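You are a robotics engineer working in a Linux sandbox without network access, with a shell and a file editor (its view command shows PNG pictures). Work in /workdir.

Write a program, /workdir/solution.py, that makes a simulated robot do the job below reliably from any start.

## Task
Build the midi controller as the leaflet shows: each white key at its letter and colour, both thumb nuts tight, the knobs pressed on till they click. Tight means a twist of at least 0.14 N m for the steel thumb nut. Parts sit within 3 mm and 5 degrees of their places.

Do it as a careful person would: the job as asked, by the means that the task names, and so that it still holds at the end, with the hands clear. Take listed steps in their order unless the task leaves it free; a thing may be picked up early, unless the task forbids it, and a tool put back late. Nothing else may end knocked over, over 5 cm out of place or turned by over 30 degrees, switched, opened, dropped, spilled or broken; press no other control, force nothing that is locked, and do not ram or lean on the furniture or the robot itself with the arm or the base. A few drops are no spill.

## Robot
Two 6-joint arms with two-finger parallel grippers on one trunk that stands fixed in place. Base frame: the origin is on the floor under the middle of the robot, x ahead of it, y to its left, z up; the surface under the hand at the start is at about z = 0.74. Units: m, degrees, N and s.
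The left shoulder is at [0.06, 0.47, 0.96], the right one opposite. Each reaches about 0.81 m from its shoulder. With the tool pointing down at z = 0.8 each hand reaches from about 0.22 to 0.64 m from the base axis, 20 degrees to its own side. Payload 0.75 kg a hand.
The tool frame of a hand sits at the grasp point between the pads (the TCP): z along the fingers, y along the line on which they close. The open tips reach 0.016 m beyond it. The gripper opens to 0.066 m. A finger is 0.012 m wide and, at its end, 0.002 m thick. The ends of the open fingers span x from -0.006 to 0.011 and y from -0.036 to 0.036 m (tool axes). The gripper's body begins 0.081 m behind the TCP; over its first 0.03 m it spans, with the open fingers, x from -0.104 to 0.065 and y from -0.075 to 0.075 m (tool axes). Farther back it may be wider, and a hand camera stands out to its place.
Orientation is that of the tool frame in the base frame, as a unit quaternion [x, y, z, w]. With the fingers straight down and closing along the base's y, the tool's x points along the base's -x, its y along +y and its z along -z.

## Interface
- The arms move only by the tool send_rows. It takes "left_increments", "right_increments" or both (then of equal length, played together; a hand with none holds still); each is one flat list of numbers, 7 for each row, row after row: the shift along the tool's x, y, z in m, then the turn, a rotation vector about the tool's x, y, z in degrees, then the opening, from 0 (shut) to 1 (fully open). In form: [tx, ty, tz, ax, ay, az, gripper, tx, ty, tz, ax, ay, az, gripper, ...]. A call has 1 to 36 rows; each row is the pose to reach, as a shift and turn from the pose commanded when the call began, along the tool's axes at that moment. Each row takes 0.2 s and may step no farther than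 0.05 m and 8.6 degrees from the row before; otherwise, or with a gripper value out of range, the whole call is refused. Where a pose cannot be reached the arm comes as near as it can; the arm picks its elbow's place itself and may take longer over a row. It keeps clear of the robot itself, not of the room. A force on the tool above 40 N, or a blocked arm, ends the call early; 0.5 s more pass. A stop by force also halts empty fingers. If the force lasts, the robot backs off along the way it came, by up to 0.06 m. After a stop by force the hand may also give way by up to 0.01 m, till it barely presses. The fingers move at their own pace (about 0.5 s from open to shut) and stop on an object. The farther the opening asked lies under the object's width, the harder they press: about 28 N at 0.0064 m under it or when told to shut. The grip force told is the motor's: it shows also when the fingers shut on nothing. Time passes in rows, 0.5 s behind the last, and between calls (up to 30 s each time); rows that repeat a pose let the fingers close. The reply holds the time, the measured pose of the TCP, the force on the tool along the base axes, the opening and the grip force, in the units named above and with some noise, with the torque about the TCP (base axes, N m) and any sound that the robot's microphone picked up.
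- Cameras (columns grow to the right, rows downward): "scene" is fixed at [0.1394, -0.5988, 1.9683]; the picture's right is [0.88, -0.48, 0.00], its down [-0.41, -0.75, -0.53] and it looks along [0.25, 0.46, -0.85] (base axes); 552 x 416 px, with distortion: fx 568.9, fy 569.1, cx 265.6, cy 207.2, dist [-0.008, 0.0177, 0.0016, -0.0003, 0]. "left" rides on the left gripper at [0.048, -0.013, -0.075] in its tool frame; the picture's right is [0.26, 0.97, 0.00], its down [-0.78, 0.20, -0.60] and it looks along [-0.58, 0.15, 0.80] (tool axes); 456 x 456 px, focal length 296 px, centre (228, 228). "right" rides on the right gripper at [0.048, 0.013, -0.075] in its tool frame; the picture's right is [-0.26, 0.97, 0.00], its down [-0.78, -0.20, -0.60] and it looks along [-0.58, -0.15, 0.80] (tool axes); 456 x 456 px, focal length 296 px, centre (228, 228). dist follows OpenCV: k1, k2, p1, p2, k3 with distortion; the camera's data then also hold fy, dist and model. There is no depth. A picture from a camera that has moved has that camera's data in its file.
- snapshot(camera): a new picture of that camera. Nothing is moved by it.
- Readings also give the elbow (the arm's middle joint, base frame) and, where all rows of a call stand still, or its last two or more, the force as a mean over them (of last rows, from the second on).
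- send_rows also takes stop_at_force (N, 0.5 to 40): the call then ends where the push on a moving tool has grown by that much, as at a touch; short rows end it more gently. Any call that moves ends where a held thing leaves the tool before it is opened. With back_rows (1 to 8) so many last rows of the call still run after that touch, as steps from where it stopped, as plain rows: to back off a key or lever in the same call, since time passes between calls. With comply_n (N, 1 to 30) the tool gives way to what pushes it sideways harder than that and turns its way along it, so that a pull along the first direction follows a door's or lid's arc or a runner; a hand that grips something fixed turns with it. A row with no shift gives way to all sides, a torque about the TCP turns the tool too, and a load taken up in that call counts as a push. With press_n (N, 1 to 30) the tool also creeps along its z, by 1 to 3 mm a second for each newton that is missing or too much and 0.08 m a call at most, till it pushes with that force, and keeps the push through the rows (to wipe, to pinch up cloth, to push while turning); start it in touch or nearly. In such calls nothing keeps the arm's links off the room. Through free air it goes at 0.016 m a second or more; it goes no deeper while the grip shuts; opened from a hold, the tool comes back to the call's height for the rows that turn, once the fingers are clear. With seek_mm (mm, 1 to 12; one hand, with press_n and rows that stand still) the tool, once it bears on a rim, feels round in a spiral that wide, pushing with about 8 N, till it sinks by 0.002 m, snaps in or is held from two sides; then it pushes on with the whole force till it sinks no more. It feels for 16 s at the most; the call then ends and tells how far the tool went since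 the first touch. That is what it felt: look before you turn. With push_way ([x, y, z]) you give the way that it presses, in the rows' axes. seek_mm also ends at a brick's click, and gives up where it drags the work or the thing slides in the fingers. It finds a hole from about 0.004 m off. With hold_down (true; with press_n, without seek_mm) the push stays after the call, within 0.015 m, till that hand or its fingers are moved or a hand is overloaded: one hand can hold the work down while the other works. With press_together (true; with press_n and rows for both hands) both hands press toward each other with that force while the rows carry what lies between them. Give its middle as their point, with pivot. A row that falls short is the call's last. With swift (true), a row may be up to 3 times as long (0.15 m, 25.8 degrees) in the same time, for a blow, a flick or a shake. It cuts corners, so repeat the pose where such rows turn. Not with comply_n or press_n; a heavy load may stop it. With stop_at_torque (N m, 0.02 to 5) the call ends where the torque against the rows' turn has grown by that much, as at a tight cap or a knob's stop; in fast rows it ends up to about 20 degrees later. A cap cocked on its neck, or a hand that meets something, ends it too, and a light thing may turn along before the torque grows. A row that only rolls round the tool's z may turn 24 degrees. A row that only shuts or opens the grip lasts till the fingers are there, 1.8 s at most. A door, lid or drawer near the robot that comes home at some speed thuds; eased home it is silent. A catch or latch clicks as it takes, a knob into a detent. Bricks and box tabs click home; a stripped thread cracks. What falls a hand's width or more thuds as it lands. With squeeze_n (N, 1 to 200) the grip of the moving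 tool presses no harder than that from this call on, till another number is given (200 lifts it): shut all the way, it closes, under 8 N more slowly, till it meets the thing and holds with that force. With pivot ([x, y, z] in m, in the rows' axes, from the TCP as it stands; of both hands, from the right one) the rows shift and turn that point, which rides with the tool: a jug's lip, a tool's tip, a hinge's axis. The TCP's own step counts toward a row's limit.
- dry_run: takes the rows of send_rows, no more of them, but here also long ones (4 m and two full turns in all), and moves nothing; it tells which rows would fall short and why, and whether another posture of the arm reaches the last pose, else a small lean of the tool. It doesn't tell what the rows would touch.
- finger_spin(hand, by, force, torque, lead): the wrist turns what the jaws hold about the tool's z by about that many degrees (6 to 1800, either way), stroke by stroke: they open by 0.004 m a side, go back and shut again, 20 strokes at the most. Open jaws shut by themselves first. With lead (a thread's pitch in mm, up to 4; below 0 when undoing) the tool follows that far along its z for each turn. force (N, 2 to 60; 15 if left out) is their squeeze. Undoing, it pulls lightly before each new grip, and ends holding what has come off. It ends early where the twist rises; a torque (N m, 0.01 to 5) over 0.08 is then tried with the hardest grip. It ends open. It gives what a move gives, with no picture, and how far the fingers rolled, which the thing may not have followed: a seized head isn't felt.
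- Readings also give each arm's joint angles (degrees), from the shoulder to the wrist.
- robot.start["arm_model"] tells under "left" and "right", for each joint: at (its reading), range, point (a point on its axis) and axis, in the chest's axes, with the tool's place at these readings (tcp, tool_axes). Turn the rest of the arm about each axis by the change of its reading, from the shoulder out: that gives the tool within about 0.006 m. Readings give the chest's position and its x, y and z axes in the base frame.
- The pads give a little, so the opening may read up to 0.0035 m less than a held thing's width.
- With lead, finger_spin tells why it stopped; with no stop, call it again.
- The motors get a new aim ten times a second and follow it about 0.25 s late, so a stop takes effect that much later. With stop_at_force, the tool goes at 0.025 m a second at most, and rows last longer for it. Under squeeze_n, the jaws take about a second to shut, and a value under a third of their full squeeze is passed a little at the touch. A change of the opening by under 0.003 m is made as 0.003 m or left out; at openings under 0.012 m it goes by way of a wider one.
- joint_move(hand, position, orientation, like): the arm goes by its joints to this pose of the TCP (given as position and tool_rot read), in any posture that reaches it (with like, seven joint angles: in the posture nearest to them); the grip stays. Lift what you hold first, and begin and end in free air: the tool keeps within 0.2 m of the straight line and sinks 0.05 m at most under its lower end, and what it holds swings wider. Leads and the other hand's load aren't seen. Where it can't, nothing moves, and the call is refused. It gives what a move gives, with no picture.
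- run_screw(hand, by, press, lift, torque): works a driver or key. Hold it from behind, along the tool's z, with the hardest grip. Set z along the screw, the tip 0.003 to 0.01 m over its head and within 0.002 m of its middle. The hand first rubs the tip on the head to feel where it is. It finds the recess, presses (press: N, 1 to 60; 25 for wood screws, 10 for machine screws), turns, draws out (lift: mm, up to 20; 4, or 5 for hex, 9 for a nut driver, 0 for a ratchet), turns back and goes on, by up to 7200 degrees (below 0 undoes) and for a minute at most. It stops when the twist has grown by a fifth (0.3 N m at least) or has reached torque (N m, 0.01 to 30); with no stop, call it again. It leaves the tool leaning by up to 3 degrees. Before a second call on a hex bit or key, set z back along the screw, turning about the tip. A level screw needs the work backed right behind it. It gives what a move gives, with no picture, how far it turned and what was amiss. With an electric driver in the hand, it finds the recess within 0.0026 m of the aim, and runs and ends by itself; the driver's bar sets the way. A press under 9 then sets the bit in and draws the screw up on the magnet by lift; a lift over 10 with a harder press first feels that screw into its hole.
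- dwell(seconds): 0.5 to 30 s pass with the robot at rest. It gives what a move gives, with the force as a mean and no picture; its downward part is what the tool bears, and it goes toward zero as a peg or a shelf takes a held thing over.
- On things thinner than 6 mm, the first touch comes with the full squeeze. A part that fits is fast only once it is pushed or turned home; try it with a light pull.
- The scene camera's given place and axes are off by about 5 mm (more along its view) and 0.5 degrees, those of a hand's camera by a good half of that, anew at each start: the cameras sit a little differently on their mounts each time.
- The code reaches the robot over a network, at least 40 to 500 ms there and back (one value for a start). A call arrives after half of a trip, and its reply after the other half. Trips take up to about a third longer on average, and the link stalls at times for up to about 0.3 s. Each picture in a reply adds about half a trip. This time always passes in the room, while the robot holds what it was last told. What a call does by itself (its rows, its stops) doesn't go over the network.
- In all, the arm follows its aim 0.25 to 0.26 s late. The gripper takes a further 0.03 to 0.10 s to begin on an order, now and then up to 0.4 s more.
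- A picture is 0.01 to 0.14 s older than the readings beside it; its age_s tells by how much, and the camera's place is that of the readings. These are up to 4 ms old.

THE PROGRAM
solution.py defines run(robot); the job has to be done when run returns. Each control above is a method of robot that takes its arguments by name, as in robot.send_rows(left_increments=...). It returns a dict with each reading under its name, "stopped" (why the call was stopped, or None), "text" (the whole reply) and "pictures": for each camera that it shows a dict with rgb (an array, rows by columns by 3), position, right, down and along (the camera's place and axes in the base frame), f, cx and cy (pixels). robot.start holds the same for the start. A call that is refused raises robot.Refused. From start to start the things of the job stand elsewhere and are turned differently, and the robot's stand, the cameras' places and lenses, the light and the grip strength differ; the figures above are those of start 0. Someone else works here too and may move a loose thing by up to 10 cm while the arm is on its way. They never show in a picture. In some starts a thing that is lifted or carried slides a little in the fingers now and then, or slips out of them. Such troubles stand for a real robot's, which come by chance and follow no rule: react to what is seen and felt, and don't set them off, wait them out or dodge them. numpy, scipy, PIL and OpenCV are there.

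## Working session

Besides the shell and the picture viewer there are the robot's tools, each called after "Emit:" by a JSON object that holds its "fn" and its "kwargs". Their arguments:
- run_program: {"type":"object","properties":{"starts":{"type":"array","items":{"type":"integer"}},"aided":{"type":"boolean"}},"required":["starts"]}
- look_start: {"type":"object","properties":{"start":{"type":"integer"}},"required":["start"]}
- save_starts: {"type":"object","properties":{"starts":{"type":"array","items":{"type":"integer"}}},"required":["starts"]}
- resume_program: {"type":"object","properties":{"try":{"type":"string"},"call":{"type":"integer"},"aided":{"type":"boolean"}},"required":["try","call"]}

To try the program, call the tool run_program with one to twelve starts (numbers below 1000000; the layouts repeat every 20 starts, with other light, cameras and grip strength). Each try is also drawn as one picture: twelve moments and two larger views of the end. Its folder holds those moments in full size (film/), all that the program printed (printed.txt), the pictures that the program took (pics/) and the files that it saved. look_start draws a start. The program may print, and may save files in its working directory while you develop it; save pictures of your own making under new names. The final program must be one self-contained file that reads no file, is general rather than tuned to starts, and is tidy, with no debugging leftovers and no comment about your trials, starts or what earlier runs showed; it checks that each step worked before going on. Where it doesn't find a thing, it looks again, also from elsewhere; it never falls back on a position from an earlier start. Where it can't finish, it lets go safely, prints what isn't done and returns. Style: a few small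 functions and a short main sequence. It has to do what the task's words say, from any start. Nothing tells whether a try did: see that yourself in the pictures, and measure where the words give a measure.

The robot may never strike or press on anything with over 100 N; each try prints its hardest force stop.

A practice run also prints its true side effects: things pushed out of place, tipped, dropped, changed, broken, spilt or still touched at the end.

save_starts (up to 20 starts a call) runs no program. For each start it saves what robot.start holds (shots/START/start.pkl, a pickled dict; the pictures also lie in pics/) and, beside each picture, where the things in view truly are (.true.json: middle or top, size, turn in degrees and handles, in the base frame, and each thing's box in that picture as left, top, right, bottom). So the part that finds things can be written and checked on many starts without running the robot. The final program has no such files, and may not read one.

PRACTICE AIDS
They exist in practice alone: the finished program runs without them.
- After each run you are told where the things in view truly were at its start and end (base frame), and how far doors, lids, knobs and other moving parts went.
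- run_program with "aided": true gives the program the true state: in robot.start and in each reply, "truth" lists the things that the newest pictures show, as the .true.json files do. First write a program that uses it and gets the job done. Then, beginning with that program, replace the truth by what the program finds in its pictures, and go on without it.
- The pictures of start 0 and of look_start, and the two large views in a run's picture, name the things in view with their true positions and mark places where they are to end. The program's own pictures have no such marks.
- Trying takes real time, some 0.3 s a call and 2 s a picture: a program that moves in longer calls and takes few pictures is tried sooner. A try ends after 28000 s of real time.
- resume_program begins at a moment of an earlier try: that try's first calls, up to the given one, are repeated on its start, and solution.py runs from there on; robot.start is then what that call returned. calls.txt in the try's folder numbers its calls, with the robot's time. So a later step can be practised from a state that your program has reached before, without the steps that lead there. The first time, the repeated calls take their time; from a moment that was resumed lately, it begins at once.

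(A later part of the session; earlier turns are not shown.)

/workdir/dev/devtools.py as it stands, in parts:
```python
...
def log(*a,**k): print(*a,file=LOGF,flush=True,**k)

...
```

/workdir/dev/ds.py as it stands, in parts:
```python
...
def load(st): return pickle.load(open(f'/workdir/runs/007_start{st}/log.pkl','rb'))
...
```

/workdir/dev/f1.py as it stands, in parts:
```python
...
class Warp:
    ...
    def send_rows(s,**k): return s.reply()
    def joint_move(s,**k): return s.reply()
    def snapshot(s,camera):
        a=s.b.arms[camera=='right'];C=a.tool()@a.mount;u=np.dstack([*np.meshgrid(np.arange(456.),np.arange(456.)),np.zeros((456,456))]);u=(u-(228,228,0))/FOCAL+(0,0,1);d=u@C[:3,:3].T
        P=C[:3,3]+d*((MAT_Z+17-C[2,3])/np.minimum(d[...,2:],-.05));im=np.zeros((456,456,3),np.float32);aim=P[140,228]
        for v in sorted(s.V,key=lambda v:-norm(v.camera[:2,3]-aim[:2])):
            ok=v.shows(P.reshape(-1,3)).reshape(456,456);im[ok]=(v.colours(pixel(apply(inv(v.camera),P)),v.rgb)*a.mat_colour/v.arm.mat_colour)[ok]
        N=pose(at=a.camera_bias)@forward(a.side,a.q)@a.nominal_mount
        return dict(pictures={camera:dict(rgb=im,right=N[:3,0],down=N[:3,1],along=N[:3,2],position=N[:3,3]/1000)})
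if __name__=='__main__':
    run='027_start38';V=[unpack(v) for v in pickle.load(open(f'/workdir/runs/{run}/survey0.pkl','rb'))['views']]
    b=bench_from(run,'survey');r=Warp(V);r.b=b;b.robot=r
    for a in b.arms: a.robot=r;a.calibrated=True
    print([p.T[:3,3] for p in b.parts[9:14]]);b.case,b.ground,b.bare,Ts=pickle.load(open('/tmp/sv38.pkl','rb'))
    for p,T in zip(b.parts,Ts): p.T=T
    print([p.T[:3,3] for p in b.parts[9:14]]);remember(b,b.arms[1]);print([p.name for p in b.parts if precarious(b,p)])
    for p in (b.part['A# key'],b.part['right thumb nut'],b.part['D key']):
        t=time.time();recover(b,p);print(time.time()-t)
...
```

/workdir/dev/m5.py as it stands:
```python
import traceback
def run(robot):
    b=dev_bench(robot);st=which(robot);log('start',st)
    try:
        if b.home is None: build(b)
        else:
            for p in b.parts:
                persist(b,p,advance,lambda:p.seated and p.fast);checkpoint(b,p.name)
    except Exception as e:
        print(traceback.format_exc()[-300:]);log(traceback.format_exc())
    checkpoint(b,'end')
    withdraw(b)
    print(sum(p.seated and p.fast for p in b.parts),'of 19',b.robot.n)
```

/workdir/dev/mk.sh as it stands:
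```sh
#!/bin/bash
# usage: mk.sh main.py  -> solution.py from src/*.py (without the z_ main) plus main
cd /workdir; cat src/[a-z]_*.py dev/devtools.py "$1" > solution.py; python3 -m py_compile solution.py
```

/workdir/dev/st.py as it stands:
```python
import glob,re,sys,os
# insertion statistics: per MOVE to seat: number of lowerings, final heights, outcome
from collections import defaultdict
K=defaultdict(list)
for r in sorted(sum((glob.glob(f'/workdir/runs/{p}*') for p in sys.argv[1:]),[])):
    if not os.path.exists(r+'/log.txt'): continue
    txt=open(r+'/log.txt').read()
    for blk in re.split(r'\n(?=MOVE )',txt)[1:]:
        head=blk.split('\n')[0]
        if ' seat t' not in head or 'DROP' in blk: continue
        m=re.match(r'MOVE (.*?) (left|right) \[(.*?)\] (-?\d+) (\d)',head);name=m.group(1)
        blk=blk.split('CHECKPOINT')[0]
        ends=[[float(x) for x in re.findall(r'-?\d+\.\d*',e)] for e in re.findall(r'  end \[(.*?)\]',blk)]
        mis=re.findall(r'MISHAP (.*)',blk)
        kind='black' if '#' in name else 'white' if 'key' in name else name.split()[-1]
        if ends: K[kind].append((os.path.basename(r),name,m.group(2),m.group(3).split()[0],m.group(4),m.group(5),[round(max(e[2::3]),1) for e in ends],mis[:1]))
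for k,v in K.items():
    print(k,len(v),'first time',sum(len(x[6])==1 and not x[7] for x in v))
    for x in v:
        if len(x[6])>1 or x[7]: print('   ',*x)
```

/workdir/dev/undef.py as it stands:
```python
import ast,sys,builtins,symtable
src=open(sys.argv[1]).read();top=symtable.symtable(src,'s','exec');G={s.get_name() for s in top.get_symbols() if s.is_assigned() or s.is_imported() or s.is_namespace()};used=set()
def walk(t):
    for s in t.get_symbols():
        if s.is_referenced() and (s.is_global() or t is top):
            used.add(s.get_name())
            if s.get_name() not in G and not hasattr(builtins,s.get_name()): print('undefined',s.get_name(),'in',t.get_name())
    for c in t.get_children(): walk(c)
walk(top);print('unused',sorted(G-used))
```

```bash
cd /workdir; sed -i 's/N=pose(at=a.camera_bias)/N=pose(at=np.median(a.camera_biases,0))/; s/    def joint_move(s,\*\*k): return s.reply()/    def joint_move(s,**k): return s.reply()\n    def dwell(s,**k): return s.reply()/' dev/f1.py; sed -i "s/run='027_start38'/run='029_start58'/; s#/tmp/sv38.pkl#/tmp/sv58.pkl#" dev/f1.py; timeout 500 dev/py f1.py 2>&1 | cut -c1-170 | tail -50; dev/mk.sh dev/m5.py; python3 dev/undef.py solution.py
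```

```text
[array([ 554.31, -289.54,  750.96]), array([ 530.3 , -196.49,  747.97]), array([ 556.14, -248.6 ,  748.78]), array([ 554.7 , -330.63,  747.88]), array([ 550.49, -406.64, 
[array([ 554.31, -289.54,  750.96]), array([ 530.3 , -196.49,  747.97]), array([ 556.14, -248.6 ,  748.78]), array([ 554.7 , -330.63,  747.88]), array([ 548.91, -407.26, 
  case 0.62 519 (array([-0.05, -0.8 ,  0.3 , -0.1 , -0.04, -0.07]), np.float64(0.3))
['right thumb nut']
  case 0.63 514 (array([-0.27, -3.28,  1.16,  0.24,  0.21,  0.06]), np.float64(1.5))
  seat A# key 0.0 0.27 28 [ 0.14 -0.46  1.96  0.16 -0.57  3.72]
find A# key [(np.float64(0.47), array([ 548., -410.,  743.])), (np.float64(0.48), array([ 548., -410.,  743.])), (np.float64(0.0), array([ 540., -101.,  773.]))] 3
closer A# key False 0.28 [ 550.96 -407.92  756.96] [ 0.02 -0.99 -0.11]
closer A# key False 0.27 [ 550.97 -407.91  756.93] [ 0.02 -0.99 -0.11]
23.01765537261963
  case 0.63 514 (array([-0.  , -0.06,  0.09, -0.02, -0.04,  0.01]), np.float64(1.6))
  seat right thumb nut 0.0 0.0 0 [0. 0. 0.]
find right thumb nut [(np.float64(0.61), array([ 291., -249.,  758.])), (np.float64(0.61), array([ 285., -253.,  752.])), (0.0, array([ 573., -157.,  799.]))] 3
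closer right thumb nut False 0.39 [ 277.86 -255.22  743.49] [-0.17  0.98 -0.04]
closer right thumb nut False 0.36 [ 275.93 -243.41  750.97] [ 0.95 -0.29  0.09]
14.013855218887329
  case 0.63 514 (array([ 0.,  0., -0.,  0.,  0.,  0.]), np.float64(1.6))
  seat D key 0.02 0.2 36 [0.12 0.07 1.11 0.12 0.03 1.51]
find D key [(np.float64(0.96), array([405., 170., 749.])), (np.float64(0.96), array([405., 170., 749.])), (np.float64(0.02), array([520.,   9., 772.]))] 3
closer D key False 0.86 [405.04 170.08 750.82] [ 0.   -0.01  1.  ]
6.651447534561157
Traceback (most recent call last):
  File "/workdir/dev/f1.py", line 34, in <module>
    p=b.part['A# key'];m=next_move(b,p);print(m[0].side,m[1].tips,m[2]);r.hold=m[1].width
                         ~~~~~~~~~^^^^^
  File "/workdir/src/k_job.py", line 37, in next_move
    move = plan_move(bench, part)
  File "/workdir/src/h_plan.py", line 122, in plan_move
    return best_move(bench, part, holds(bench, part, part.T), puts) or best_move(bench, part, holds(bench, part, part.T, rough=True), puts)
                                  ~~~~~^^^^^^^^^^^^^^^^^^^^^
  File "/workdir/src/h_plan.py", line 28, in holds
    costs = {(arm, grip): stance(bench, arm, part, grip.T, grip.width, T, drop, rough=rough)[0] + grip.cost / 2
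                          ~~~~~~^^^^^^^^^^^^^^^^^^^^^^^^^^^^^^^^^^^^^^^^^^^^^^^^^^^^^^^^^^^^
  File "/workdir/src/h_plan.py", line 17, in stance
    ways = [(cost(S), T @ S) for S in part.turns + leans if (T @ S @ tool)[2, 2] < -0.55]
                                                             ~~^~~
ValueError: matmul: Input operand 0 does not have enough dimensions (has 0, gufunc core with signature (n?,k),(k,m?)->(n?,m?) requires 1)
undefined STATES in dev_bench
unused ['base64', 'run', 'said', 'zlib']
```

```bash
cd /workdir; sed -i "s/for p in (b.part\['A# key'\],b.part\['right thumb nut'\],b.part\['D key'\])/for p in ()/; s/p=b.part\['A# key'\];m=/p=b.part['F# key'];m=/" dev/f1.py; timeout 500 dev/py f1.py 2>&1 | cut -c1-150 | tail -40
```

```text
  case 0.42 158 (array([ 0.24,  3.43, -2.41, -0.22,  0.13, -0.06]), np.float64(-0.8))
  case 0.63 331 (array([-0.49,  1.64,  0.21,  0.  ,  0.05,  0.02]), np.float64(1.8))
  held 0.27 13 [ 0.  0. -0.  0.  0.  0.] w 9.8
  case 0.42 159 (array([ 0.72,  1.95, -2.54, -0.2 ,  0.07, -0.09]), np.float64(-0.7))
  miss [ 0.38 -2.02 24.62  0.38 -2.13 24.54]
settle 0 [0. 0. 0. 0. 0. 0.]
  held 0.19 9 [ 0.  0. -0.  0.  0.  0.] w 9.8
  case 0.38 126 (array([ 0.01, -1.79, -0.37,  0.05,  0.02,  0.03]), np.float64(-1.1))
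  case 0.61 322 (array([-0.24, -3.63,  2.34,  0.19, -0.12,  0.07]), np.float64(1.6))
  held 0.26 12 [ 0.  0. -0.  0.  0.  0.] w 9.8
  case 0.42 157 (array([ 0.25,  3.48, -2.45, -0.22,  0.13, -0.07]), np.float64(-0.8))
  case 0.63 330 (array([-0.47,  1.67,  0.2 ,  0.01,  0.05,  0.02]), np.float64(1.8))
the F# key does not go down
  held 0.02 2 [ 0.  0. -0.  0.  0.  0.] w 9.8
settle 0 [ 0. -0.  0.  0. -0.  0.]
  part F# key 0.0 0.05 12 [-3.2  -9.55  0.05  0.9  -0.05  6.86]
Mishap('the F# key is not where it was put')
MOVE contact strip right [20.   0.   1.3] -18 1 seat t 0
  part contact strip 0.58 0.58 169 [ 0.41 -0.17  1.02 -0.01 -0.26  0.03]
settle 0 [ 0. -0.  0.  0. -0.  0.]
  grip 20.0 [ 0. -0. -0.  0. -0.  0.]
  held 0.13 29 [0. 0. 0. 0. 0. 0.] w 20.0
  case 0.68 175 (array([ 0.66,  2.83, -2.48, -0.08,  0.21, -0.21]), np.float64(-0.7))
  miss [-1.15 -2.97 24.48 -0.62 -2.95 24.31 -0.89 -2.96 24.39]
settle 0 [-0.  0.  0.  0.  0.  0.  0.  0.  0.]
  held 0.16 26 [0. 0. 0. 0. 0. 0.] w 20.0
  case 0.56 133 (array([-0.22,  1.32, -0.8 , -0.03, -0.02,  0.57]), np.float64(-1.5))
  miss [ 0.78 -1.14  0.83 -0.39 -1.1   0.78  0.2  -1.12  0.81]
settle 0 [ 0. -0.  0.  0.  0.  0.  0.  0.  0.]
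  sink [ 0. -0.  0.  0. -0.  0.  0. -0.  0.] [0 0 0]
  sink [0. 0. 0. 0. 0. 0. 0. 0. 0.] [0 0 0]
  sink [ 0. -0.  0.  0. -0.  0.  0. -0.  0.] [0 0 0]
  sink [0. 0. 0. 0. 0. 0. 0. 0. 0.] [0 0 0]
  sink [0. 0. 0. 0. 0. 0. 0. 0. 0.] [0 0 0]
  held 0.12 45 [0. 0. 0. 0. 0. 0.] w 20.0
  end [0. 0. 0. 0. 0. 0. 0. 0. 0.] drop 2.648337370922537
  case 0.48 296 (array([ 0.11, -0.47,  0.54, -0.06, -0.18, -0.54]), np.float64(-0.9))
  case 0.64 529 (array([-0.08,  0.17,  1.36, -0.07, -0.11,  0.15]), np.float64(0.4))
  seat contact strip 0.0 0.21 183 [ 0.06 -0.39  0.77  0.04  0.04 -1.45  0.05 -0.18 -0.34]
the contact strip does not seem to sit right
```

Emit:
{"fn": "run_program", "kwargs": {"starts": [54,50,59,66,40,41,43,44,45,47,53,55]}}

```text
start 54: the program ran to its end; ended at 2563 s after 1752 calls; force stops 0; side effects: none; picture: runs/030_start54/film.png
truly, at the start (base frame, m): contact strip middle [0.45, -0.2, 0.762], turned -90.0 degrees; low c key middle [0.567, 0.303, 0.756], turned -90.0 degrees; black key middle [0.565, -0.12, 0.761], turned -90.0 degrees; d key middle [0.402, 0.251, 0.756], turned -90.0 degrees; black key middle [0.565, -0.161, 0.761], turned -90.0 degrees; e key middle [0.567, 0.199, 0.756], turned -90.0 degrees; f key middle [0.494, 0.496, 0.747], turned -96.0 degrees; black key middle [0.623, -0.211, 0.761], turned -92.0 degrees; g key middle [0.402, 0.199, 0.756], turned -90.0 degrees; black key middle [0.565, -0.243, 0.761], turned -90.0 degrees; a key middle [0.567, 0.251, 0.756], turned -90.0 degrees; black key middle [0.609, -0.374, 0.752], turned -157.0 degrees; b key middle [0.402, 0.303, 0.756], turned -90.0 degrees; high c key middle [0.594, 0.381, 0.756], turned 122.0 degrees; control rail middle [0.367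, 0.04, 0.768], turned -90.0 degrees; steel thumb nut middle [0.348, -0.119, 0.757], turned 92.0 degrees
truly, at the end (base frame, m): contact strip middle [0.452, 0.037, 0.764], turned 91.0 degrees; low c key middle [0.472, 0.12, 0.776], turned -89.0 degrees; black key middle [0.495, 0.082, 0.781], turned -89.0 degrees; d key middle [0.472, 0.097, 0.776], turned -89.0 degrees; black key middle [0.497, 0.014, 0.781], turned -90.0 degrees; e key middle [0.472, 0.073, 0.776], turned -89.0 degrees; f key middle [0.473, 0.05, 0.776], turned -89.0 degrees; black key middle [0.497, 0.042, 0.781], turned -90.0 degrees; g key middle [0.473, 0.026, 0.776], turned -89.0 degrees; black key middle [0.496, -0.013, 0.781], turned -89.0 degrees; a key middle [0.473, 0.002, 0.776], turned -89.0 degrees; black key middle [0.496, 0.111, 0.781], turned -89.0 degrees; b key middle [0.474, -0.021, 0.776], turned -89.0 degrees; high c key middle [0.474, -0.045, 0.776], turned -89.0 degrees; control rail middle [0.53, 0.039, 0.8], turned -89.0 degrees; steel thumb nut middle [0.532, -0.068, 0.807], turned -152.0 degrees
contact strip: in place
C key: in place
D key: in place
E key: in place
F key: in place
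G key: in place
A key: in place
B key: in place
high C key: in place
C# key: in place
D# key: in place
F# key: in place
G# key: in place
A# key: in place
control rail: in place
left thumb nut: twist 0.33 N m
left thumb nut: in place
right thumb nut: twist 0.33 N m
right thumb nut: in place
orange knob: in place
green knob: the green knob is not where it was put
green knob: in place
19 of 19 1752

start 50: the program ran to its end; ended at 2796 s after 2020 calls; force stops 0; side effects: none; picture: runs/030_start50/film.png
truly, at the start (base frame, m): contact strip middle [0.5, -0.2, 0.762], turned -90.0 degrees; low c key middle [0.617, 0.303, 0.756], turned -90.0 degrees; black key middle [0.644, -0.123, 0.761], turned -100.0 degrees; d key middle [0.452, 0.251, 0.756], turned -90.0 degrees; black key middle [0.615, -0.161, 0.761], turned -90.0 degrees; e key middle [0.617, 0.199, 0.756], turned -90.0 degrees; f key middle [0.45, 0.419, 0.753], turned -49.0 degrees; black key middle [0.615, -0.202, 0.761], turned -90.0 degrees; g key middle [0.452, 0.199, 0.756], turned -90.0 degrees; black key middle [0.615, -0.243, 0.761], turned -90.0 degrees; a key middle [0.617, 0.251, 0.756], turned -90.0 degrees; black key middle [0.637, -0.315, 0.761], turned -180.0 degrees; b key middle [0.452, 0.303, 0.756], turned -90.0 degrees; high c key middle [0.607, 0.387, 0.756], turned -99.0 degrees; control rail middle [0.417, 0.04, 0.768], turned -90.0 degrees; steel thumb nut middle [0.425, -0.123, 0.757], turned -90.0 degrees
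truly, at the end (base frame, m): contact strip middle [0.512, 0.041, 0.764], turned 95.0 degrees; low c key middle [0.524, 0.124, 0.776], turned -85.0 degrees; black key middle [0.552, 0.089, 0.781], turned -85.0 degrees; d key middle [0.527, 0.101, 0.776], turned -85.0 degrees; black key middle [0.558, 0.021, 0.781], turned -85.0 degrees; e key middle [0.529, 0.077, 0.776], turned -85.0 degrees; f key middle [0.531, 0.054, 0.776], turned -85.0 degrees; black key middle [0.555, 0.047, 0.781], turned -85.0 degrees; g key middle [0.533, 0.031, 0.776], turned -85.0 degrees; black key middle [0.56, -0.006, 0.781], turned -85.0 degrees; a key middle [0.535, 0.007, 0.776], turned -85.0 degrees; black key middle [0.549, 0.117, 0.781], turned -85.0 degrees; b key middle [0.537, -0.016, 0.776], turned -85.0 degrees; high c key middle [0.539, -0.04, 0.776], turned -85.0 degrees; control rail middle [0.59, 0.048, 0.8], turned -85.0 degrees; steel thumb nut middle [0.599, -0.059, 0.807], turned -42.0 degrees
contact strip: the contact strip cannot be put in as it is held
contact strip: in place
C key: in place
D key: in place
E key: in place
F key: in place
G key: in place
A key: in place
B key: in place
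high C key: in place
C# key: in place
D# key: in place
F# key: in place
G# key: the G# key has turned in the fingers
G# key: in place
A# key: in place
control rail: in place
left thumb nut: twist 0.40 N m
left thumb nut: in place
right thumb nut: twist 0.40 N m
right thumb nut: in place
orange knob: in place
green knob: in place
19 of 19 2020

start 59: the program ran to its end; ended at 2448 s after 1680 calls; force stops 0; side effects: none; picture: runs/030_start59/film.png
truly, at the start (base frame, m): contact strip middle [0.4, -0.3, 0.762], turned -90.0 degrees; low c key middle [0.517, 0.203, 0.756], turned -90.0 degrees; black key middle [0.545, -0.222, 0.761], turned -90.0 degrees; d key middle [0.352, 0.151, 0.756], turned -90.0 degrees; black key middle [0.525, -0.255, 0.761], turned 92.0 degrees; e key middle [0.517, 0.099, 0.756], turned -90.0 degrees; f key middle [0.382, 0.289, 0.757], turned 136.0 degrees; black key middle [0.515, -0.302, 0.761], turned -90.0 degrees; g key middle [0.352, 0.099, 0.756], turned -90.0 degrees; black key middle [0.515, -0.343, 0.761], turned -90.0 degrees; a key middle [0.517, 0.151, 0.756], turned -90.0 degrees; black key middle [0.604, -0.473, 0.752], turned -54.0 degrees; b key middle [0.352, 0.203, 0.756], turned -90.0 degrees; high c key middle [0.533, 0.303, 0.754], turned -61.0 degrees; control rail middle [0.317, -0.06, 0.768], turned -90.0 degrees; steel thumb nut middle [0.277, -0.268, 0.757], turned -3.0 degrees
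truly, at the end (base frame, m): contact strip middle [0.448, -0.059, 0.764], turned 92.0 degrees; low c key middle [0.466, 0.024, 0.776], turned -88.0 degrees; black key middle [0.492, -0.054, 0.781], turned -88.0 degrees; d key middle [0.466, 0.0, 0.776], turned -88.0 degrees; black key middle [0.489, 0.015, 0.781], turned -88.0 degrees; e key middle [0.467, -0.023, 0.776], turned -88.0 degrees; f key middle [0.468, -0.046, 0.776], turned -88.0 degrees; black key middle [0.491, -0.013, 0.781], turned -88.0 degrees; g key middle [0.469, -0.07, 0.776], turned -88.0 degrees; black key middle [0.494, -0.108, 0.781], turned -88.0 degrees; a key middle [0.47, -0.093, 0.776], turned -88.0 degrees; black key middle [0.493, -0.081, 0.781], turned -88.0 degrees; b key middle [0.471, -0.117, 0.776], turned -88.0 degrees; high c key middle [0.472, -0.14, 0.776], turned -88.0 degrees; control rail middle [0.527, -0.056, 0.8], turned -88.0 degrees; steel thumb nut middle [0.523, 0.05, 0.807], turned 110.0 degrees
contact strip: in place
C key: in place
D key: in place
E key: in place
F key: in place
G key: in place
A key: in place
B key: the fingers missed
B key: in place
high C key: in place
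C# key: in place
D# key: in place
F# key: in place
G# key: in place
A# key: in place
control rail: in place
left thumb nut: twist 0.43 N m
left thumb nut: in place
right thumb nut: twist 0.48 N m
right thumb nut: in place
orange knob: in place
green knob: in place
19 of 19 1680

start 66: the program ran to its end; ended at 2991 s after 2192 calls; force stops 0; side effects: none; picture: runs/030_start66/film.png
truly, at the start (base frame, m): contact strip middle [0.5, -0.25, 0.762], turned -90.0 degrees; low c key middle [0.617, 0.253, 0.756], turned -90.0 degrees; black key middle [0.615, -0.17, 0.761], turned -90.0 degrees; d key middle [0.452, 0.201, 0.756], turned -90.0 degrees; black key middle [0.615, -0.211, 0.761], turned -90.0 degrees; e key middle [0.617, 0.149, 0.756], turned -90.0 degrees; f key middle [0.397, 0.364, 0.754], turned 13.0 degrees; black key middle [0.615, -0.252, 0.761], turned -90.0 degrees; g key middle [0.452, 0.149, 0.756], turned -90.0 degrees; black key middle [0.615, -0.293, 0.761], turned -90.0 degrees; a key middle [0.617, 0.201, 0.756], turned -90.0 degrees; black key middle [0.438, -0.432, 0.752], turned -109.0 degrees; b key middle [0.452, 0.253, 0.756], turned -90.0 degrees; high c key middle [0.665, 0.299, 0.756], turned -92.0 degrees; control rail middle [0.443, -0.042, 0.767], turned 88.0 degrees; steel thumb nut middle [0.406, -0.208, 0.757], turned 68.0 degrees
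truly, at the end (base frame, m): contact strip middle [0.503, -0.011, 0.764], turned -91.0 degrees; low c key middle [0.525, 0.071, 0.776], turned -91.0 degrees; black key middle [0.545, -0.062, 0.781], turned -92.0 degrees; d key middle [0.524, 0.048, 0.776], turned -91.0 degrees; black key middle [0.546, -0.008, 0.781], turned -92.0 degrees; e key middle [0.524, 0.024, 0.776], turned -91.0 degrees; f key middle [0.524, 0.001, 0.776], turned -91.0 degrees; black key middle [0.547, 0.033, 0.781], turned -91.0 degrees; g key middle [0.523, -0.023, 0.776], turned -91.0 degrees; black key middle [0.546, -0.035, 0.781], turned -92.0 degrees; a key middle [0.522, -0.046, 0.776], turned -91.0 degrees; black key middle [0.548, 0.061, 0.781], turned -91.0 degrees; b key middle [0.522, -0.07, 0.776], turned -91.0 degrees; high c key middle [0.521, -0.093, 0.776], turned -91.0 degrees; control rail middle [0.582, -0.014, 0.8], turned -91.0 degrees; steel thumb nut middle [0.584, 0.093, 0.807], turned 123.0 degrees
contact strip: in place
C key: in place
D key: in place
E key: in place
F key: in place
G key: in place
A key: in place
B key: in place
high C key: in place
C# key: in place
D# key: in place
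F# key: the F# key has turned in the fingers
F# key: in place
G# key: in place
A# key: stopped (right hand): the held thing left the tool; the commanded pose is now the measured one
A# key: there is no way to bring the A# key to its place
A# key: the A# key is not where it was put
A# key: in place
control rail: in place
left thumb nut: twist 0.39 N m
left thumb nut: in place
right thumb nut: twist 0.36 N m
right thumb nut: in place
orange knob: in place
green knob: in place
19 of 19 2192

start 40: the program ran to its end; ended at 3088 s after 2205 calls; force stops 0; side effects: none; picture: runs/030_start40/film.png
truly, at the start (base frame, m): contact strip middle [0.5, -0.2, 0.762], turned -90.0 degrees; low c key middle [0.627, 0.333, 0.756], turned 92.0 degrees; black key middle [0.615, -0.12, 0.761], turned -90.0 degrees; d key middle [0.452, 0.251, 0.756], turned -90.0 degrees; black key middle [0.615, -0.161, 0.761], turned -90.0 degrees; e key middle [0.617, 0.199, 0.756], turned -90.0 degrees; f key middle [0.404, 0.462, 0.747], turned 149.0 degrees; black key middle [0.615, -0.202, 0.761], turned -90.0 degrees; g key middle [0.452, 0.199, 0.756], turned -90.0 degrees; black key middle [0.615, -0.243, 0.761], turned -90.0 degrees; a key middle [0.62, 0.282, 0.756], turned -93.0 degrees; black key middle [0.626, -0.295, 0.761], turned -60.0 degrees; b key middle [0.452, 0.303, 0.756], turned -90.0 degrees; high c key middle [0.619, 0.397, 0.754], turned 82.0 degrees; control rail middle [0.417, 0.04, 0.768], turned -90.0 degrees; steel thumb nut middle [0.459, -0.129, 0.757], turned -44.0 degrees
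truly, at the end (base frame, m): contact strip middle [0.514, 0.04, 0.764], turned -85.0 degrees; low c key middle [0.526, 0.123, 0.776], turned -85.0 degrees; black key middle [0.553, 0.088, 0.781], turned -84.0 degrees; d key middle [0.529, 0.1, 0.776], turned -85.0 degrees; black key middle [0.563, -0.007, 0.781], turned -85.0 degrees; e key middle [0.531, 0.076, 0.776], turned -85.0 degrees; f key middle [0.534, 0.053, 0.776], turned -85.0 degrees; black key middle [0.558, 0.047, 0.781], turned -85.0 degrees; g key middle [0.536, 0.03, 0.776], turned -85.0 degrees; black key middle [0.56, 0.02, 0.781], turned -85.0 degrees; a key middle [0.538, 0.006, 0.776], turned -84.0 degrees; black key middle [0.551, 0.116, 0.781], turned -85.0 degrees; b key middle [0.54, -0.018, 0.776], turned -84.0 degrees; high c key middle [0.541, -0.041, 0.776], turned -84.0 degrees; control rail middle [0.593, 0.046, 0.8], turned -85.0 degrees; steel thumb nut middle [0.602, -0.06, 0.807], turned 1.0 degrees
contact strip: in place
C key: in place
D key: in place
E key: in place
F key: in place
G key: in place
A key: in place
B key: in place
high C key: in place
C# key: the C# key has turned in the fingers
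C# key: in place
D# key: the D# key has turned in the fingers
D# key: in place
F# key: in place
G# key: in place
A# key: the A# key has turned in the fingers
A# key: in place
control rail: in place
left thumb nut: twist 0.44 N m
left thumb nut: in place
right thumb nut: twist 0.35 N m
right thumb nut: in place
orange knob: in place
green knob: in place
19 of 19 2205

start 41: the program ran to its end; ended at 2493 s after 1798 calls; force stops 0; side effects: none; picture: runs/030_start41/film.png
truly, at the start (base frame, m): contact strip middle [0.45, -0.2, 0.762], turned -90.0 degrees; low c key middle [0.567, 0.303, 0.756], turned -90.0 degrees; black key middle [0.565, -0.12, 0.761], turned -90.0 degrees; d key middle [0.402, 0.251, 0.756], turned -90.0 degrees; black key middle [0.565, -0.161, 0.761], turned -90.0 degrees; e key middle [0.567, 0.199, 0.756], turned -90.0 degrees; f key middle [0.39, 0.469, 0.747], turned -53.0 degrees; black key middle [0.565, -0.202, 0.761], turned -90.0 degrees; g key middle [0.402, 0.199, 0.756], turned -90.0 degrees; black key middle [0.565, -0.243, 0.761], turned -90.0 degrees; a key middle [0.567, 0.251, 0.756], turned -90.0 degrees; black key middle [0.433, -0.4, 0.752], turned 167.0 degrees; b key middle [0.379, 0.291, 0.756], turned -89.0 degrees; high c key middle [0.593, 0.417, 0.753], turned 50.0 degrees; control rail middle [0.367, 0.04, 0.768], turned -90.0 degrees; steel thumb nut middle [0.377, -0.112, 0.757], turned 138.0 degrees
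truly, at the end (base frame, m): contact strip middle [0.456, 0.044, 0.764], turned -88.0 degrees; low c key middle [0.472, 0.127, 0.776], turned -87.0 degrees; black key middle [0.499, 0.049, 0.781], turned -88.0 degrees; d key middle [0.474, 0.103, 0.776], turned -88.0 degrees; black key middle [0.501, 0.023, 0.781], turned -88.0 degrees; e key middle [0.475, 0.08, 0.776], turned -88.0 degrees; f key middle [0.476, 0.057, 0.776], turned -88.0 degrees; black key middle [0.498, 0.091, 0.781], turned -87.0 degrees; g key middle [0.477, 0.033, 0.776], turned -88.0 degrees; black key middle [0.502, -0.004, 0.781], turned -88.0 degrees; a key middle [0.478, 0.01, 0.776], turned -87.0 degrees; black key middle [0.497, 0.118, 0.781], turned -87.0 degrees; b key middle [0.479, -0.014, 0.776], turned -87.0 degrees; high c key middle [0.48, -0.037, 0.776], turned -87.0 degrees; control rail middle [0.533, 0.046, 0.8], turned -88.0 degrees; steel thumb nut middle [0.539, -0.059, 0.807], turned -150.0 degrees
contact strip: in place
C key: in place
D key: in place
E key: in place
F key: in place
G key: in place
A key: in place
B key: in place
high C key: in place
C# key: in place
D# key: in place
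F# key: in place
G# key: in place
A# key: in place
control rail: in place
left thumb nut: the left thumb nut is not where it was
left thumb nut: twist 0.38 N m
left thumb nut: in place
right thumb nut: twist 0.50 N m
right thumb nut: in place
orange knob: in place
green knob: in place
19 of 19 1798

start 43: the program ran to its end; ended at 2575 s after 1873 calls; force stops 0; side effects: none; picture: runs/030_start43/film.png
truly, at the start (base frame, m): contact strip middle [0.45, -0.3, 0.762], turned -90.0 degrees; low c key middle [0.567, 0.203, 0.756], turned -90.0 degrees; black key middle [0.565, -0.22, 0.761], turned -90.0 degrees; d key middle [0.402, 0.151, 0.756], turned -90.0 degrees; black key middle [0.565, -0.261, 0.761], turned -90.0 degrees; e key middle [0.567, 0.099, 0.756], turned -90.0 degrees; f key middle [0.373, 0.348, 0.747], turned 132.0 degrees; black key middle [0.565, -0.302, 0.761], turned -90.0 degrees; g key middle [0.402, 0.099, 0.756], turned -90.0 degrees; black key middle [0.565, -0.343, 0.761], turned -90.0 degrees; a key middle [0.567, 0.151, 0.756], turned -90.0 degrees; black key middle [0.525, -0.399, 0.761], turned -114.0 degrees; b key middle [0.402, 0.203, 0.756], turned -90.0 degrees; high c key middle [0.632, 0.341, 0.747], turned 78.0 degrees; control rail middle [0.367, -0.06, 0.768], turned -90.0 degrees; steel thumb nut middle [0.399, -0.22, 0.757], turned 28.0 degrees
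truly, at the end (base frame, m): contact strip middle [0.462, -0.059, 0.764], turned -89.0 degrees; low c key middle [0.481, 0.024, 0.776], turned -89.0 degrees; black key middle [0.505, -0.014, 0.781], turned -89.0 degrees; d key middle [0.481, 0.0, 0.776], turned -89.0 degrees; black key middle [0.504, 0.015, 0.781], turned -89.0 degrees; e key middle [0.482, -0.024, 0.776], turned -89.0 degrees; f key middle [0.482, -0.047, 0.776], turned -89.0 degrees; black key middle [0.506, -0.055, 0.781], turned -89.0 degrees; g key middle [0.483, -0.071, 0.776], turned -89.0 degrees; black key middle [0.506, -0.109, 0.781], turned -89.0 degrees; a key middle [0.483, -0.094, 0.776], turned -89.0 degrees; black key middle [0.505, -0.082, 0.781], turned -89.0 degrees; b key middle [0.484, -0.117, 0.776], turned -89.0 degrees; high c key middle [0.484, -0.141, 0.776], turned -89.0 degrees; control rail middle [0.541, -0.058, 0.8], turned -89.0 degrees; steel thumb nut middle [0.542, -0.164, 0.807], turned -147.0 degrees
contact strip: in place
C key: in place
D key: in place
E key: in place
F key: in place
G key: the fingers missed
G key: in place
A key: in place
B key: in place
high C key: in place
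C# key: in place
D# key: in place
F# key: the F# key is no longer in the fingers
F# key: the F# key has turned in the fingers
F# key: in place
G# key: in place
A# key: in place
control rail: in place
left thumb nut: twist 0.32 N m
left thumb nut: in place
right thumb nut: twist 0.36 N m
right thumb nut: in place
orange knob: in place
green knob: in place
19 of 19 1873

start 44: the program ran to its end; ended at 3020 s after 2173 calls; force stops 0; side effects: none; picture: runs/030_start44/film.png
truly, at the start (base frame, m): contact strip middle [0.5, -0.25, 0.762], turned -90.0 degrees; low c key middle [0.617, 0.253, 0.756], turned -90.0 degrees; black key middle [0.615, -0.17, 0.761], turned -90.0 degrees; d key middle [0.452, 0.201, 0.756], turned -90.0 degrees; black key middle [0.615, -0.211, 0.761], turned -90.0 degrees; e key middle [0.617, 0.149, 0.756], turned -90.0 degrees; f key middle [0.519, 0.362, 0.754], turned -171.0 degrees; black key middle [0.615, -0.252, 0.761], turned -90.0 degrees; g key middle [0.452, 0.149, 0.756], turned -90.0 degrees; black key middle [0.615, -0.293, 0.761], turned -90.0 degrees; a key middle [0.617, 0.201, 0.756], turned -90.0 degrees; black key middle [0.66, -0.433, 0.752], turned -97.0 degrees; b key middle [0.452, 0.253, 0.756], turned -90.0 degrees; high c key middle [0.64, 0.36, 0.754], turned 156.0 degrees; control rail middle [0.417, -0.01, 0.768], turned -90.0 degrees; steel thumb nut middle [0.425, -0.173, 0.757], turned -90.0 degrees
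truly, at the end (base frame, m): contact strip middle [0.517, -0.014, 0.764], turned 87.0 degrees; low c key middle [0.54, 0.068, 0.776], turned -92.0 degrees; black key middle [0.561, -0.013, 0.781], turned -93.0 degrees; d key middle [0.54, 0.044, 0.776], turned -93.0 degrees; black key middle [0.56, -0.039, 0.781], turned -93.0 degrees; e key middle [0.539, 0.02, 0.776], turned -93.0 degrees; f key middle [0.538, -0.003, 0.776], turned -93.0 degrees; black key middle [0.559, -0.066, 0.781], turned -93.0 degrees; g key middle [0.537, -0.027, 0.776], turned -92.0 degrees; black key middle [0.564, 0.057, 0.781], turned -93.0 degrees; a key middle [0.536, -0.05, 0.776], turned -92.0 degrees; black key middle [0.563, 0.029, 0.781], turned -93.0 degrees; b key middle [0.535, -0.074, 0.776], turned -93.0 degrees; high c key middle [0.534, -0.097, 0.776], turned -93.0 degrees; control rail middle [0.596, -0.017, 0.8], turned -93.0 degrees; steel thumb nut middle [0.6, 0.089, 0.807], turned -17.0 degrees
contact strip: in place
C key: in place
D key: in place
E key: in place
F key: in place
G key: in place
A key: in place
B key: in place
high C key: the fingers missed
high C key: in place
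C# key: in place
D# key: in place
F# key: the F# key has turned in the fingers
F# key: in place
G# key: in place
A# key: the A# key has turned in the fingers
A# key: in place
control rail: in place
left thumb nut: twist 0.38 N m
left thumb nut: in place
right thumb nut: twist 0.51 N m
right thumb nut: in place
orange knob: in place
green knob: in place
19 of 19 2173

start 45: the program ran to its end; ended at 3227 s after 1833 calls; force stops 0; side effects: none; picture: runs/030_start45/film.png
truly, at the start (base frame, m): contact strip middle [0.4, -0.2, 0.762], turned -90.0 degrees; low c key middle [0.517, 0.303, 0.756], turned -90.0 degrees; black key middle [0.515, -0.12, 0.761], turned -90.0 degrees; d key middle [0.352, 0.251, 0.756], turned -90.0 degrees; black key middle [0.517, -0.171, 0.761], turned 91.0 degrees; e key middle [0.517, 0.199, 0.756], turned -90.0 degrees; f key middle [0.347, 0.429, 0.753], turned 151.0 degrees; black key middle [0.515, -0.202, 0.761], turned -90.0 degrees; g key middle [0.352, 0.199, 0.756], turned -90.0 degrees; black key middle [0.515, -0.243, 0.761], turned -90.0 degrees; a key middle [0.524, 0.258, 0.756], turned -81.0 degrees; black key middle [0.494, -0.422, 0.752], turned 37.0 degrees; b key middle [0.352, 0.303, 0.756], turned -90.0 degrees; high c key middle [0.514, 0.441, 0.753], turned 165.0 degrees; control rail middle [0.317, 0.04, 0.768], turned -90.0 degrees; steel thumb nut middle [0.325, -0.123, 0.757], turned -90.0 degrees
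truly, at the end (base frame, m): contact strip middle [0.44, 0.04, 0.764], turned -89.0 degrees; low c key middle [0.459, 0.123, 0.776], turned -89.0 degrees; black key middle [0.483, 0.044, 0.781], turned -90.0 degrees; d key middle [0.459, 0.099, 0.776], turned -89.0 degrees; black key middle [0.482, 0.113, 0.781], turned -89.0 degrees; e key middle [0.46, 0.076, 0.776], turned -89.0 degrees; f key middle [0.46, 0.053, 0.776], turned -89.0 degrees; black key middle [0.484, 0.018, 0.781], turned -89.0 degrees; g key middle [0.46, 0.029, 0.776], turned -89.0 degrees; black key middle [0.484, -0.009, 0.781], turned -89.0 degrees; a key middle [0.461, 0.006, 0.776], turned -89.0 degrees; black key middle [0.482, 0.085, 0.781], turned -89.0 degrees; b key middle [0.461, -0.018, 0.776], turned -89.0 degrees; high c key middle [0.462, -0.041, 0.776], turned -89.0 degrees; control rail middle [0.518, 0.042, 0.8], turned -89.0 degrees; steel thumb nut middle [0.52, -0.065, 0.807], turned 17.0 degrees
contact strip: in place
C key: in place
D key: in place
E key: in place
F key: in place
G key: in place
A key: the fingers missed
A key: in place
B key: in place
high C key: in place
C# key: the C# key has turned in the fingers
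C# key: in place
D# key: in place
F# key: the F# key has turned in the fingers
F# key: in place
G# key: the G# key has turned in the fingers
G# key: in place
A# key: in place
control rail: in place
left thumb nut: twist 0.44 N m
left thumb nut: in place
right thumb nut: twist 0.42 N m
right thumb nut: in place
orange knob: in place
green knob: in place
19 of 19 1833

start 47: the program ran to its end; ended at 2754 s after 2051 calls; force stops 0; side effects: none; picture: runs/030_start47/film.png
truly, at the start (base frame, m): contact strip middle [0.45, -0.3, 0.762], turned -90.0 degrees; low c key middle [0.567, 0.203, 0.756], turned -90.0 degrees; black key middle [0.611, -0.225, 0.761], turned -82.0 degrees; d key middle [0.402, 0.151, 0.756], turned -90.0 degrees; black key middle [0.565, -0.261, 0.761], turned -90.0 degrees; e key middle [0.567, 0.099, 0.756], turned -90.0 degrees; f key middle [0.392, 0.308, 0.753], turned -118.0 degrees; black key middle [0.565, -0.302, 0.761], turned -90.0 degrees; g key middle [0.402, 0.099, 0.756], turned -90.0 degrees; black key middle [0.565, -0.343, 0.761], turned -90.0 degrees; a key middle [0.567, 0.151, 0.756], turned -90.0 degrees; black key middle [0.605, -0.478, 0.752], turned 71.0 degrees; b key middle [0.402, 0.203, 0.756], turned -90.0 degrees; high c key middle [0.603, 0.307, 0.755], turned 35.0 degrees; control rail middle [0.319, -0.059, 0.76], turned -91.0 degrees; steel thumb nut middle [0.375, -0.223, 0.757], turned -90.0 degrees
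truly, at the end (base frame, m): contact strip middle [0.46, -0.056, 0.764], turned -89.0 degrees; low c key middle [0.479, 0.026, 0.776], turned -89.0 degrees; black key middle [0.504, -0.011, 0.781], turned -89.0 degrees; d key middle [0.48, 0.003, 0.776], turned -89.0 degrees; black key middle [0.505, -0.079, 0.781], turned -89.0 degrees; e key middle [0.481, -0.021, 0.776], turned -89.0 degrees; f key middle [0.481, -0.044, 0.776], turned -89.0 degrees; black key middle [0.505, -0.052, 0.781], turned -89.0 degrees; g key middle [0.482, -0.068, 0.776], turned -89.0 degrees; black key middle [0.506, -0.106, 0.781], turned -89.0 degrees; a key middle [0.482, -0.092, 0.776], turned -89.0 degrees; black key middle [0.503, 0.017, 0.781], turned -89.0 degrees; b key middle [0.482, -0.115, 0.776], turned -89.0 degrees; high c key middle [0.482, -0.139, 0.776], turned -89.0 degrees; control rail middle [0.54, -0.055, 0.8], turned -89.0 degrees; steel thumb nut middle [0.537, 0.051, 0.807], turned 125.0 degrees
contact strip: in place
C key: in place
D key: in place
E key: in place
F key: in place
G key: in place
A key: in place
B key: in place
high C key: in place
C# key: in place
D# key: the D# key has turned in the fingers
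D# key: in place
F# key: in place
G# key: the G# key does not go down
G# key: in place
A# key: in place
control rail: in place
left thumb nut: twist 0.33 N m
left thumb nut: in place
right thumb nut: twist 0.42 N m
right thumb nut: in place
orange knob: in place
green knob: in place
19 of 19 2051

start 53: the program ran to its end; ended at 3144 s after 2037 calls; force stops 0; side effects: none; picture: runs/030_start53/film.png
truly, at the start (base frame, m): contact strip middle [0.45, -0.3, 0.762], turned -90.0 degrees; low c key middle [0.567, 0.203, 0.756], turned -90.0 degrees; black key middle [0.565, -0.22, 0.761], turned -90.0 degrees; d key middle [0.402, 0.151, 0.756], turned -90.0 degrees; black key middle [0.565, -0.261, 0.761], turned -90.0 degrees; e key middle [0.567, 0.099, 0.756], turned -90.0 degrees; f key middle [0.366, 0.359, 0.747], turned 112.0 degrees; black key middle [0.565, -0.302, 0.761], turned -90.0 degrees; g key middle [0.359, 0.111, 0.756], turned 85.0 degrees; black key middle [0.565, -0.343, 0.761], turned -90.0 degrees; a key middle [0.567, 0.151, 0.756], turned -90.0 degrees; black key middle [0.645, -0.474, 0.752], turned -136.0 degrees; b key middle [0.402, 0.203, 0.756], turned -90.0 degrees; high c key middle [0.559, 0.364, 0.747], turned -127.0 degrees; control rail middle [0.367, -0.06, 0.768], turned -90.0 degrees; steel thumb nut middle [0.394, -0.233, 0.757], turned -78.0 degrees
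truly, at the end (base frame, m): contact strip middle [0.462, -0.059, 0.764], turned -91.0 degrees; low c key middle [0.484, 0.023, 0.776], turned -91.0 degrees; black key middle [0.507, -0.056, 0.781], turned -91.0 degrees; d key middle [0.484, -0.001, 0.776], turned -91.0 degrees; black key middle [0.508, 0.013, 0.781], turned -91.0 degrees; e key middle [0.484, -0.024, 0.776], turned -91.0 degrees; f key middle [0.483, -0.047, 0.776], turned -91.0 degrees; black key middle [0.505, -0.083, 0.781], turned -91.0 degrees; g key middle [0.483, -0.071, 0.776], turned -91.0 degrees; black key middle [0.506, -0.11, 0.781], turned -91.0 degrees; a key middle [0.483, -0.095, 0.776], turned -91.0 degrees; black key middle [0.507, -0.015, 0.781], turned -91.0 degrees; b key middle [0.482, -0.118, 0.776], turned -91.0 degrees; high c key middle [0.481, -0.142, 0.776], turned -91.0 degrees; control rail middle [0.542, -0.062, 0.8], turned -91.0 degrees; steel thumb nut middle [0.543, 0.045, 0.807], turned 139.0 degrees
contact strip: in place
C key: the fingers missed
C key: in place
D key: in place
E key: in place
F key: in place
G key: in place
A key: in place
B key: in place
high C key: in place
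C# key: the C# key has turned in the fingers
C# key: in place
D# key: in place
F# key: the F# key has turned in the fingers
F# key: in place
G# key: in place
A# key: in place
control rail: the control rail has turned in the fingers
control rail: in place
left thumb nut: twist 0.31 N m
left thumb nut: in place
right thumb nut: twist 0.34 N m
right thumb nut: in place
orange knob: in place
green knob: in place
19 of 19 2037

start 55: the program ran to its end; ended at 3438 s after 2058 calls; force stops 0; side effects: none; picture: runs/030_start55/film.png
truly, at the start (base frame, m): contact strip middle [0.4, -0.3, 0.762], turned -90.0 degrees; low c key middle [0.517, 0.203, 0.756], turned -90.0 degrees; black key middle [0.515, -0.22, 0.761], turned -90.0 degrees; d key middle [0.352, 0.151, 0.756], turned -90.0 degrees; black key middle [0.515, -0.261, 0.761], turned -90.0 degrees; e key middle [0.517, 0.099, 0.756], turned -90.0 degrees; f key middle [0.367, 0.276, 0.756], turned -117.0 degrees; black key middle [0.515, -0.302, 0.761], turned -90.0 degrees; g key middle [0.352, 0.099, 0.756], turned -90.0 degrees; black key middle [0.515, -0.343, 0.761], turned -90.0 degrees; a key middle [0.517, 0.151, 0.756], turned -90.0 degrees; black key middle [0.497, -0.5, 0.752], turned 4.0 degrees; b key middle [0.352, 0.203, 0.756], turned -90.0 degrees; high c key middle [0.517, 0.255, 0.756], turned -90.0 degrees; control rail middle [0.317, -0.06, 0.768], turned -90.0 degrees; steel thumb nut middle [0.359, -0.223, 0.757], turned 41.0 degrees
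truly, at the end (base frame, m): contact strip middle [0.446, -0.059, 0.764], turned 91.0 degrees; low c key middle [0.464, 0.023, 0.776], turned -89.0 degrees; black key middle [0.489, -0.055, 0.781], turned -89.0 degrees; d key middle [0.464, 0.0, 0.776], turned -89.0 degrees; black key middle [0.488, -0.014, 0.781], turned -89.0 degrees; e key middle [0.465, -0.024, 0.776], turned -89.0 degrees; f key middle [0.466, -0.047, 0.776], turned -89.0 degrees; black key middle [0.49, -0.082, 0.781], turned -89.0 degrees; g key middle [0.467, -0.071, 0.776], turned -89.0 degrees; black key middle [0.49, -0.109, 0.781], turned -89.0 degrees; a key middle [0.467, -0.094, 0.776], turned -89.0 degrees; black key middle [0.487, 0.014, 0.781], turned -89.0 degrees; b key middle [0.467, -0.118, 0.776], turned -89.0 degrees; high c key middle [0.468, -0.141, 0.776], turned -89.0 degrees; control rail middle [0.525, -0.058, 0.8], turned -89.0 degrees; steel thumb nut middle [0.522, 0.048, 0.807], turned -107.0 degrees
contact strip: in place
C key: the fingers missed
C key: in place
D key: in place
E key: in place
F key: in place
G key: in place
A key: in place
B key: in place
high C key: the high C key does not seem to sit right
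high C key: in place
C# key: stopped in row 1 (right hand): the held thing left the tool; the commanded pose is now the measured one
C# key: in place
D# key: in place
F# key: in place
G# key: the G# key has turned in the fingers
G# key: the G# key has turned in the fingers
G# key: in place
A# key: in place
control rail: in place
left thumb nut: twist 0.55 N m
left thumb nut: in place
right thumb nut: twist 0.39 N m
right thumb nut: in place
orange knob: in place
green knob: in place
19 of 19 2058
```

```bash
cd /workdir; cp -r src src_v10; ls runs/030_start54/film | head -20; python3 dev/st.py 030; python3 dev/sk.py 030; python3 - <<'E'
import re,glob,cv2,numpy as np
ims=[]
for r in sorted(glob.glob('/workdir/runs/030_start*')):
    L=open(r+'/log.txt').read()
    i=re.findall(r'shot (\d+) pressed green',L) or re.findall(r'shot (\d+) in green',L)
    j=re.findall(r'shot (\d+) in green',L)[-1]
    import pickle
    d=pickle.load(open(r+'/v%03d.pkl'%int(j),'rb'));im=cv2.imdecode(d['rgb'],1)[...,::-1]
    im=(255*(im/255)**0.7).astype(np.uint8).copy();cv2.putText(im,r[-7:],(5,20),0,0.6,(0,255,255),2);ims.append(im[:380])
cv2.imwrite('/workdir/v/a.png',np.vstack([np.hstack(ims[i:i+4]) for i in range(0,12,4)]))
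E
```

```text
00_0s.png
01_52s.png
02_138s.png
03_248s.png
04_383s.png
05_585s.png
06_893s.png
07_1099s.png
08_1353s.png
09_1664s.png
10_2267s.png
11_2563s.png
strip 12 first time 12
white 97 first time 90
    030_start47 B key right -60. 18 0 [12.1, 11.5, 0.6] []
    030_start55 A key right -35. 24 1 [9.3, 0.7] []
    030_start55 B key right -35. 24 1 [9.0, 9.1, -0.8] []
    030_start55 high C key right -60. 18 1 [3.9] ['the high C key does not seem to sit right']
    030_start59 G key right -12. 30 0 [16.7, 1.4] []
    030_start66 A key left -48. 42 1 [8.6, 3.6] []
    030_start66 B key right -48. 36 1 [6.2, 0.3] []
black 77 first time 58
    030_start40 C# key left -20. 12 1 [13.9] ['the C# key has turned in the fingers']
    030_start40 D# key left -20. 18 1 [16.8, 18.2] ['the D# key has turned in the fingers']
    030_start40 A# key right -20. 42 1 [9.2, 18.8] ['the A# key has turned in the fingers']
    030_start41 G# key right -20. 36 1 [18.0, 0.8] []
    030_start43 F# key right -3. 24 1 [16.2] ['the F# key has turned in the fingers']
    030_start44 F# key right -20. 36 0 [13.1, 18.9] ['the F# key has turned in the fingers']
    030_start44 A# key right -20. 24 1 [17.2] ['the A# key has turned in the fingers']
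    030_start45 C# key left -3. 6 1 [4.8] ['the C# key has turned in the fingers']
    030_start45 F# key left -20. 18 1 [8.1] ['the F# key has turned in the fingers']
    030_start45 G# key right -20. 36 1 [18.7, 17.3] ['the G# key has turned in the fingers']
    030_start47 D# key right -20. 30 1 [15.1] ['the D# key has turned in the fingers']
    030_start47 G# key right -20. 12 1 [18.4, 10.5, 10.7, 11.0] ['the G# key does not go down']
    030_start50 G# key right -20. 48 1 [18.1] ['the G# key has turned in the fingers']
    030_start53 C# key right -20. 36 1 [4.7] ['the C# key has turned in the fingers']
    030_start53 F# key right -20. 18 1 [17.8] ['the F# key has turned in the fingers']
    030_start53 G# key right -3. 12 1 [16.8, 3.6] []
    030_start55 G# key right -3. 12 1 [14.6] ['the G# key has turned in the fingers']
    030_start55 G# key right -20. 6 1 [19.6] ['the G# key has turned in the fingers']
    030_start66 F# key right -20. 42 1 [15.6] ['the F# key has turned in the fingers']
rail 13 first time 11
    030_start53 control rail right 0 -30 0 [17.8] ['the control rail has turned in the fingers']
    030_start59 control rail right 15 -24 1 [14.9, 2.7] []
nut 24 first time 17
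    030_start41 left thumb nut left 0.36 5 1 [3.5, 3.1] []
    030_start41 right thumb nut right 1.79 25 1 [7.7, 2.5] []
    030_start43 left thumb nut left 1.79 25 1 [8.4, 2.8] []
    030_start47 left thumb nut right 3.21 45 1 [9.1, 8.2, 2.6] []
    030_start55 left thumb nut right 2.86 40 1 [7.8, 1.4] []
    030_start55 right thumb nut right 2.86 40 1 [6.3, 6.0, 0.1] []
    030_start66 left thumb nut left 1.79 25 1 [8.1, 7.8, 1.8] []
knob 24 first time 20
    030_start44 orange knob left 2.14 30 1 [10.1, 1.1] []
    030_start53 orange knob right 2.5 35 1 [10.8, 1.4] []
    030_start53 green knob right 1.79 25 1 [9.8, 1.4] []
    030_start55 orange knob right 2.14 30 1 [9.9, 9.5, 8.0, 9.4, 8.9, 9.2, 0.3] []
black left 29 ok 24 settle [-0.08  0.04] n 3.1 | sink ok [-0.18  0.17  0.21] sd [0.59 0.55] end [-0.25 -0.38] | bad [ 0.26 -0.18  1.04]
black right 57 ok 36 settle [ 0.02 -0.04] n 3.3 | sink ok [-0.37 -0.44  0.03] sd [0.59 0.47] end [-0.34 -0.08] | bad [ 0.35 -0.07  1.93]
rail left 4 ok 4 settle [-0.09  0.5 ] n 5.2 | sink ok [0.05 0.34 1.19] sd [0.42 0.33] end [-0.03  0.38] | bad 
rail right 10 ok 8 settle [-0.13  0.08] n 4.7 | sink ok [ 0.68 -0.2   0.76] sd [0.97 0.69] end [ 0.86 -0.14] | bad [0.41 0.01 1.92]
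round left 25 ok 21 settle [-0.05  0.12] n 3.4 | sink ok [0.12 0.17 0.46] sd [0.38 0.51] end [ 0.23 -0.01] | bad [-0.02  0.08  3.83]
round right 42 ok 28 settle [ 0.14 -0.04] n 2.9 | sink ok [ 0.28 -0.22  1.03] sd [0.5  0.42] end [ 0.11 -0.01] | bad [ 0.73 -0.05  2.42]
white left 72 ok 71 settle [0.06 0.  ] n 3.1 | sink ok [-0.05  0.42  0.56] sd [0.45 0.57] end [0.   0.02] | bad [ 0.14  1.47 -0.72]
white right 33 ok 26 settle [ 0.05 -0.09] n 2.3 | sink ok [-0.05 -0.61  0.22] sd [0.41 0.52] end [-0.17  0.08] | bad [ 0.24 -0.2   1.36]
```

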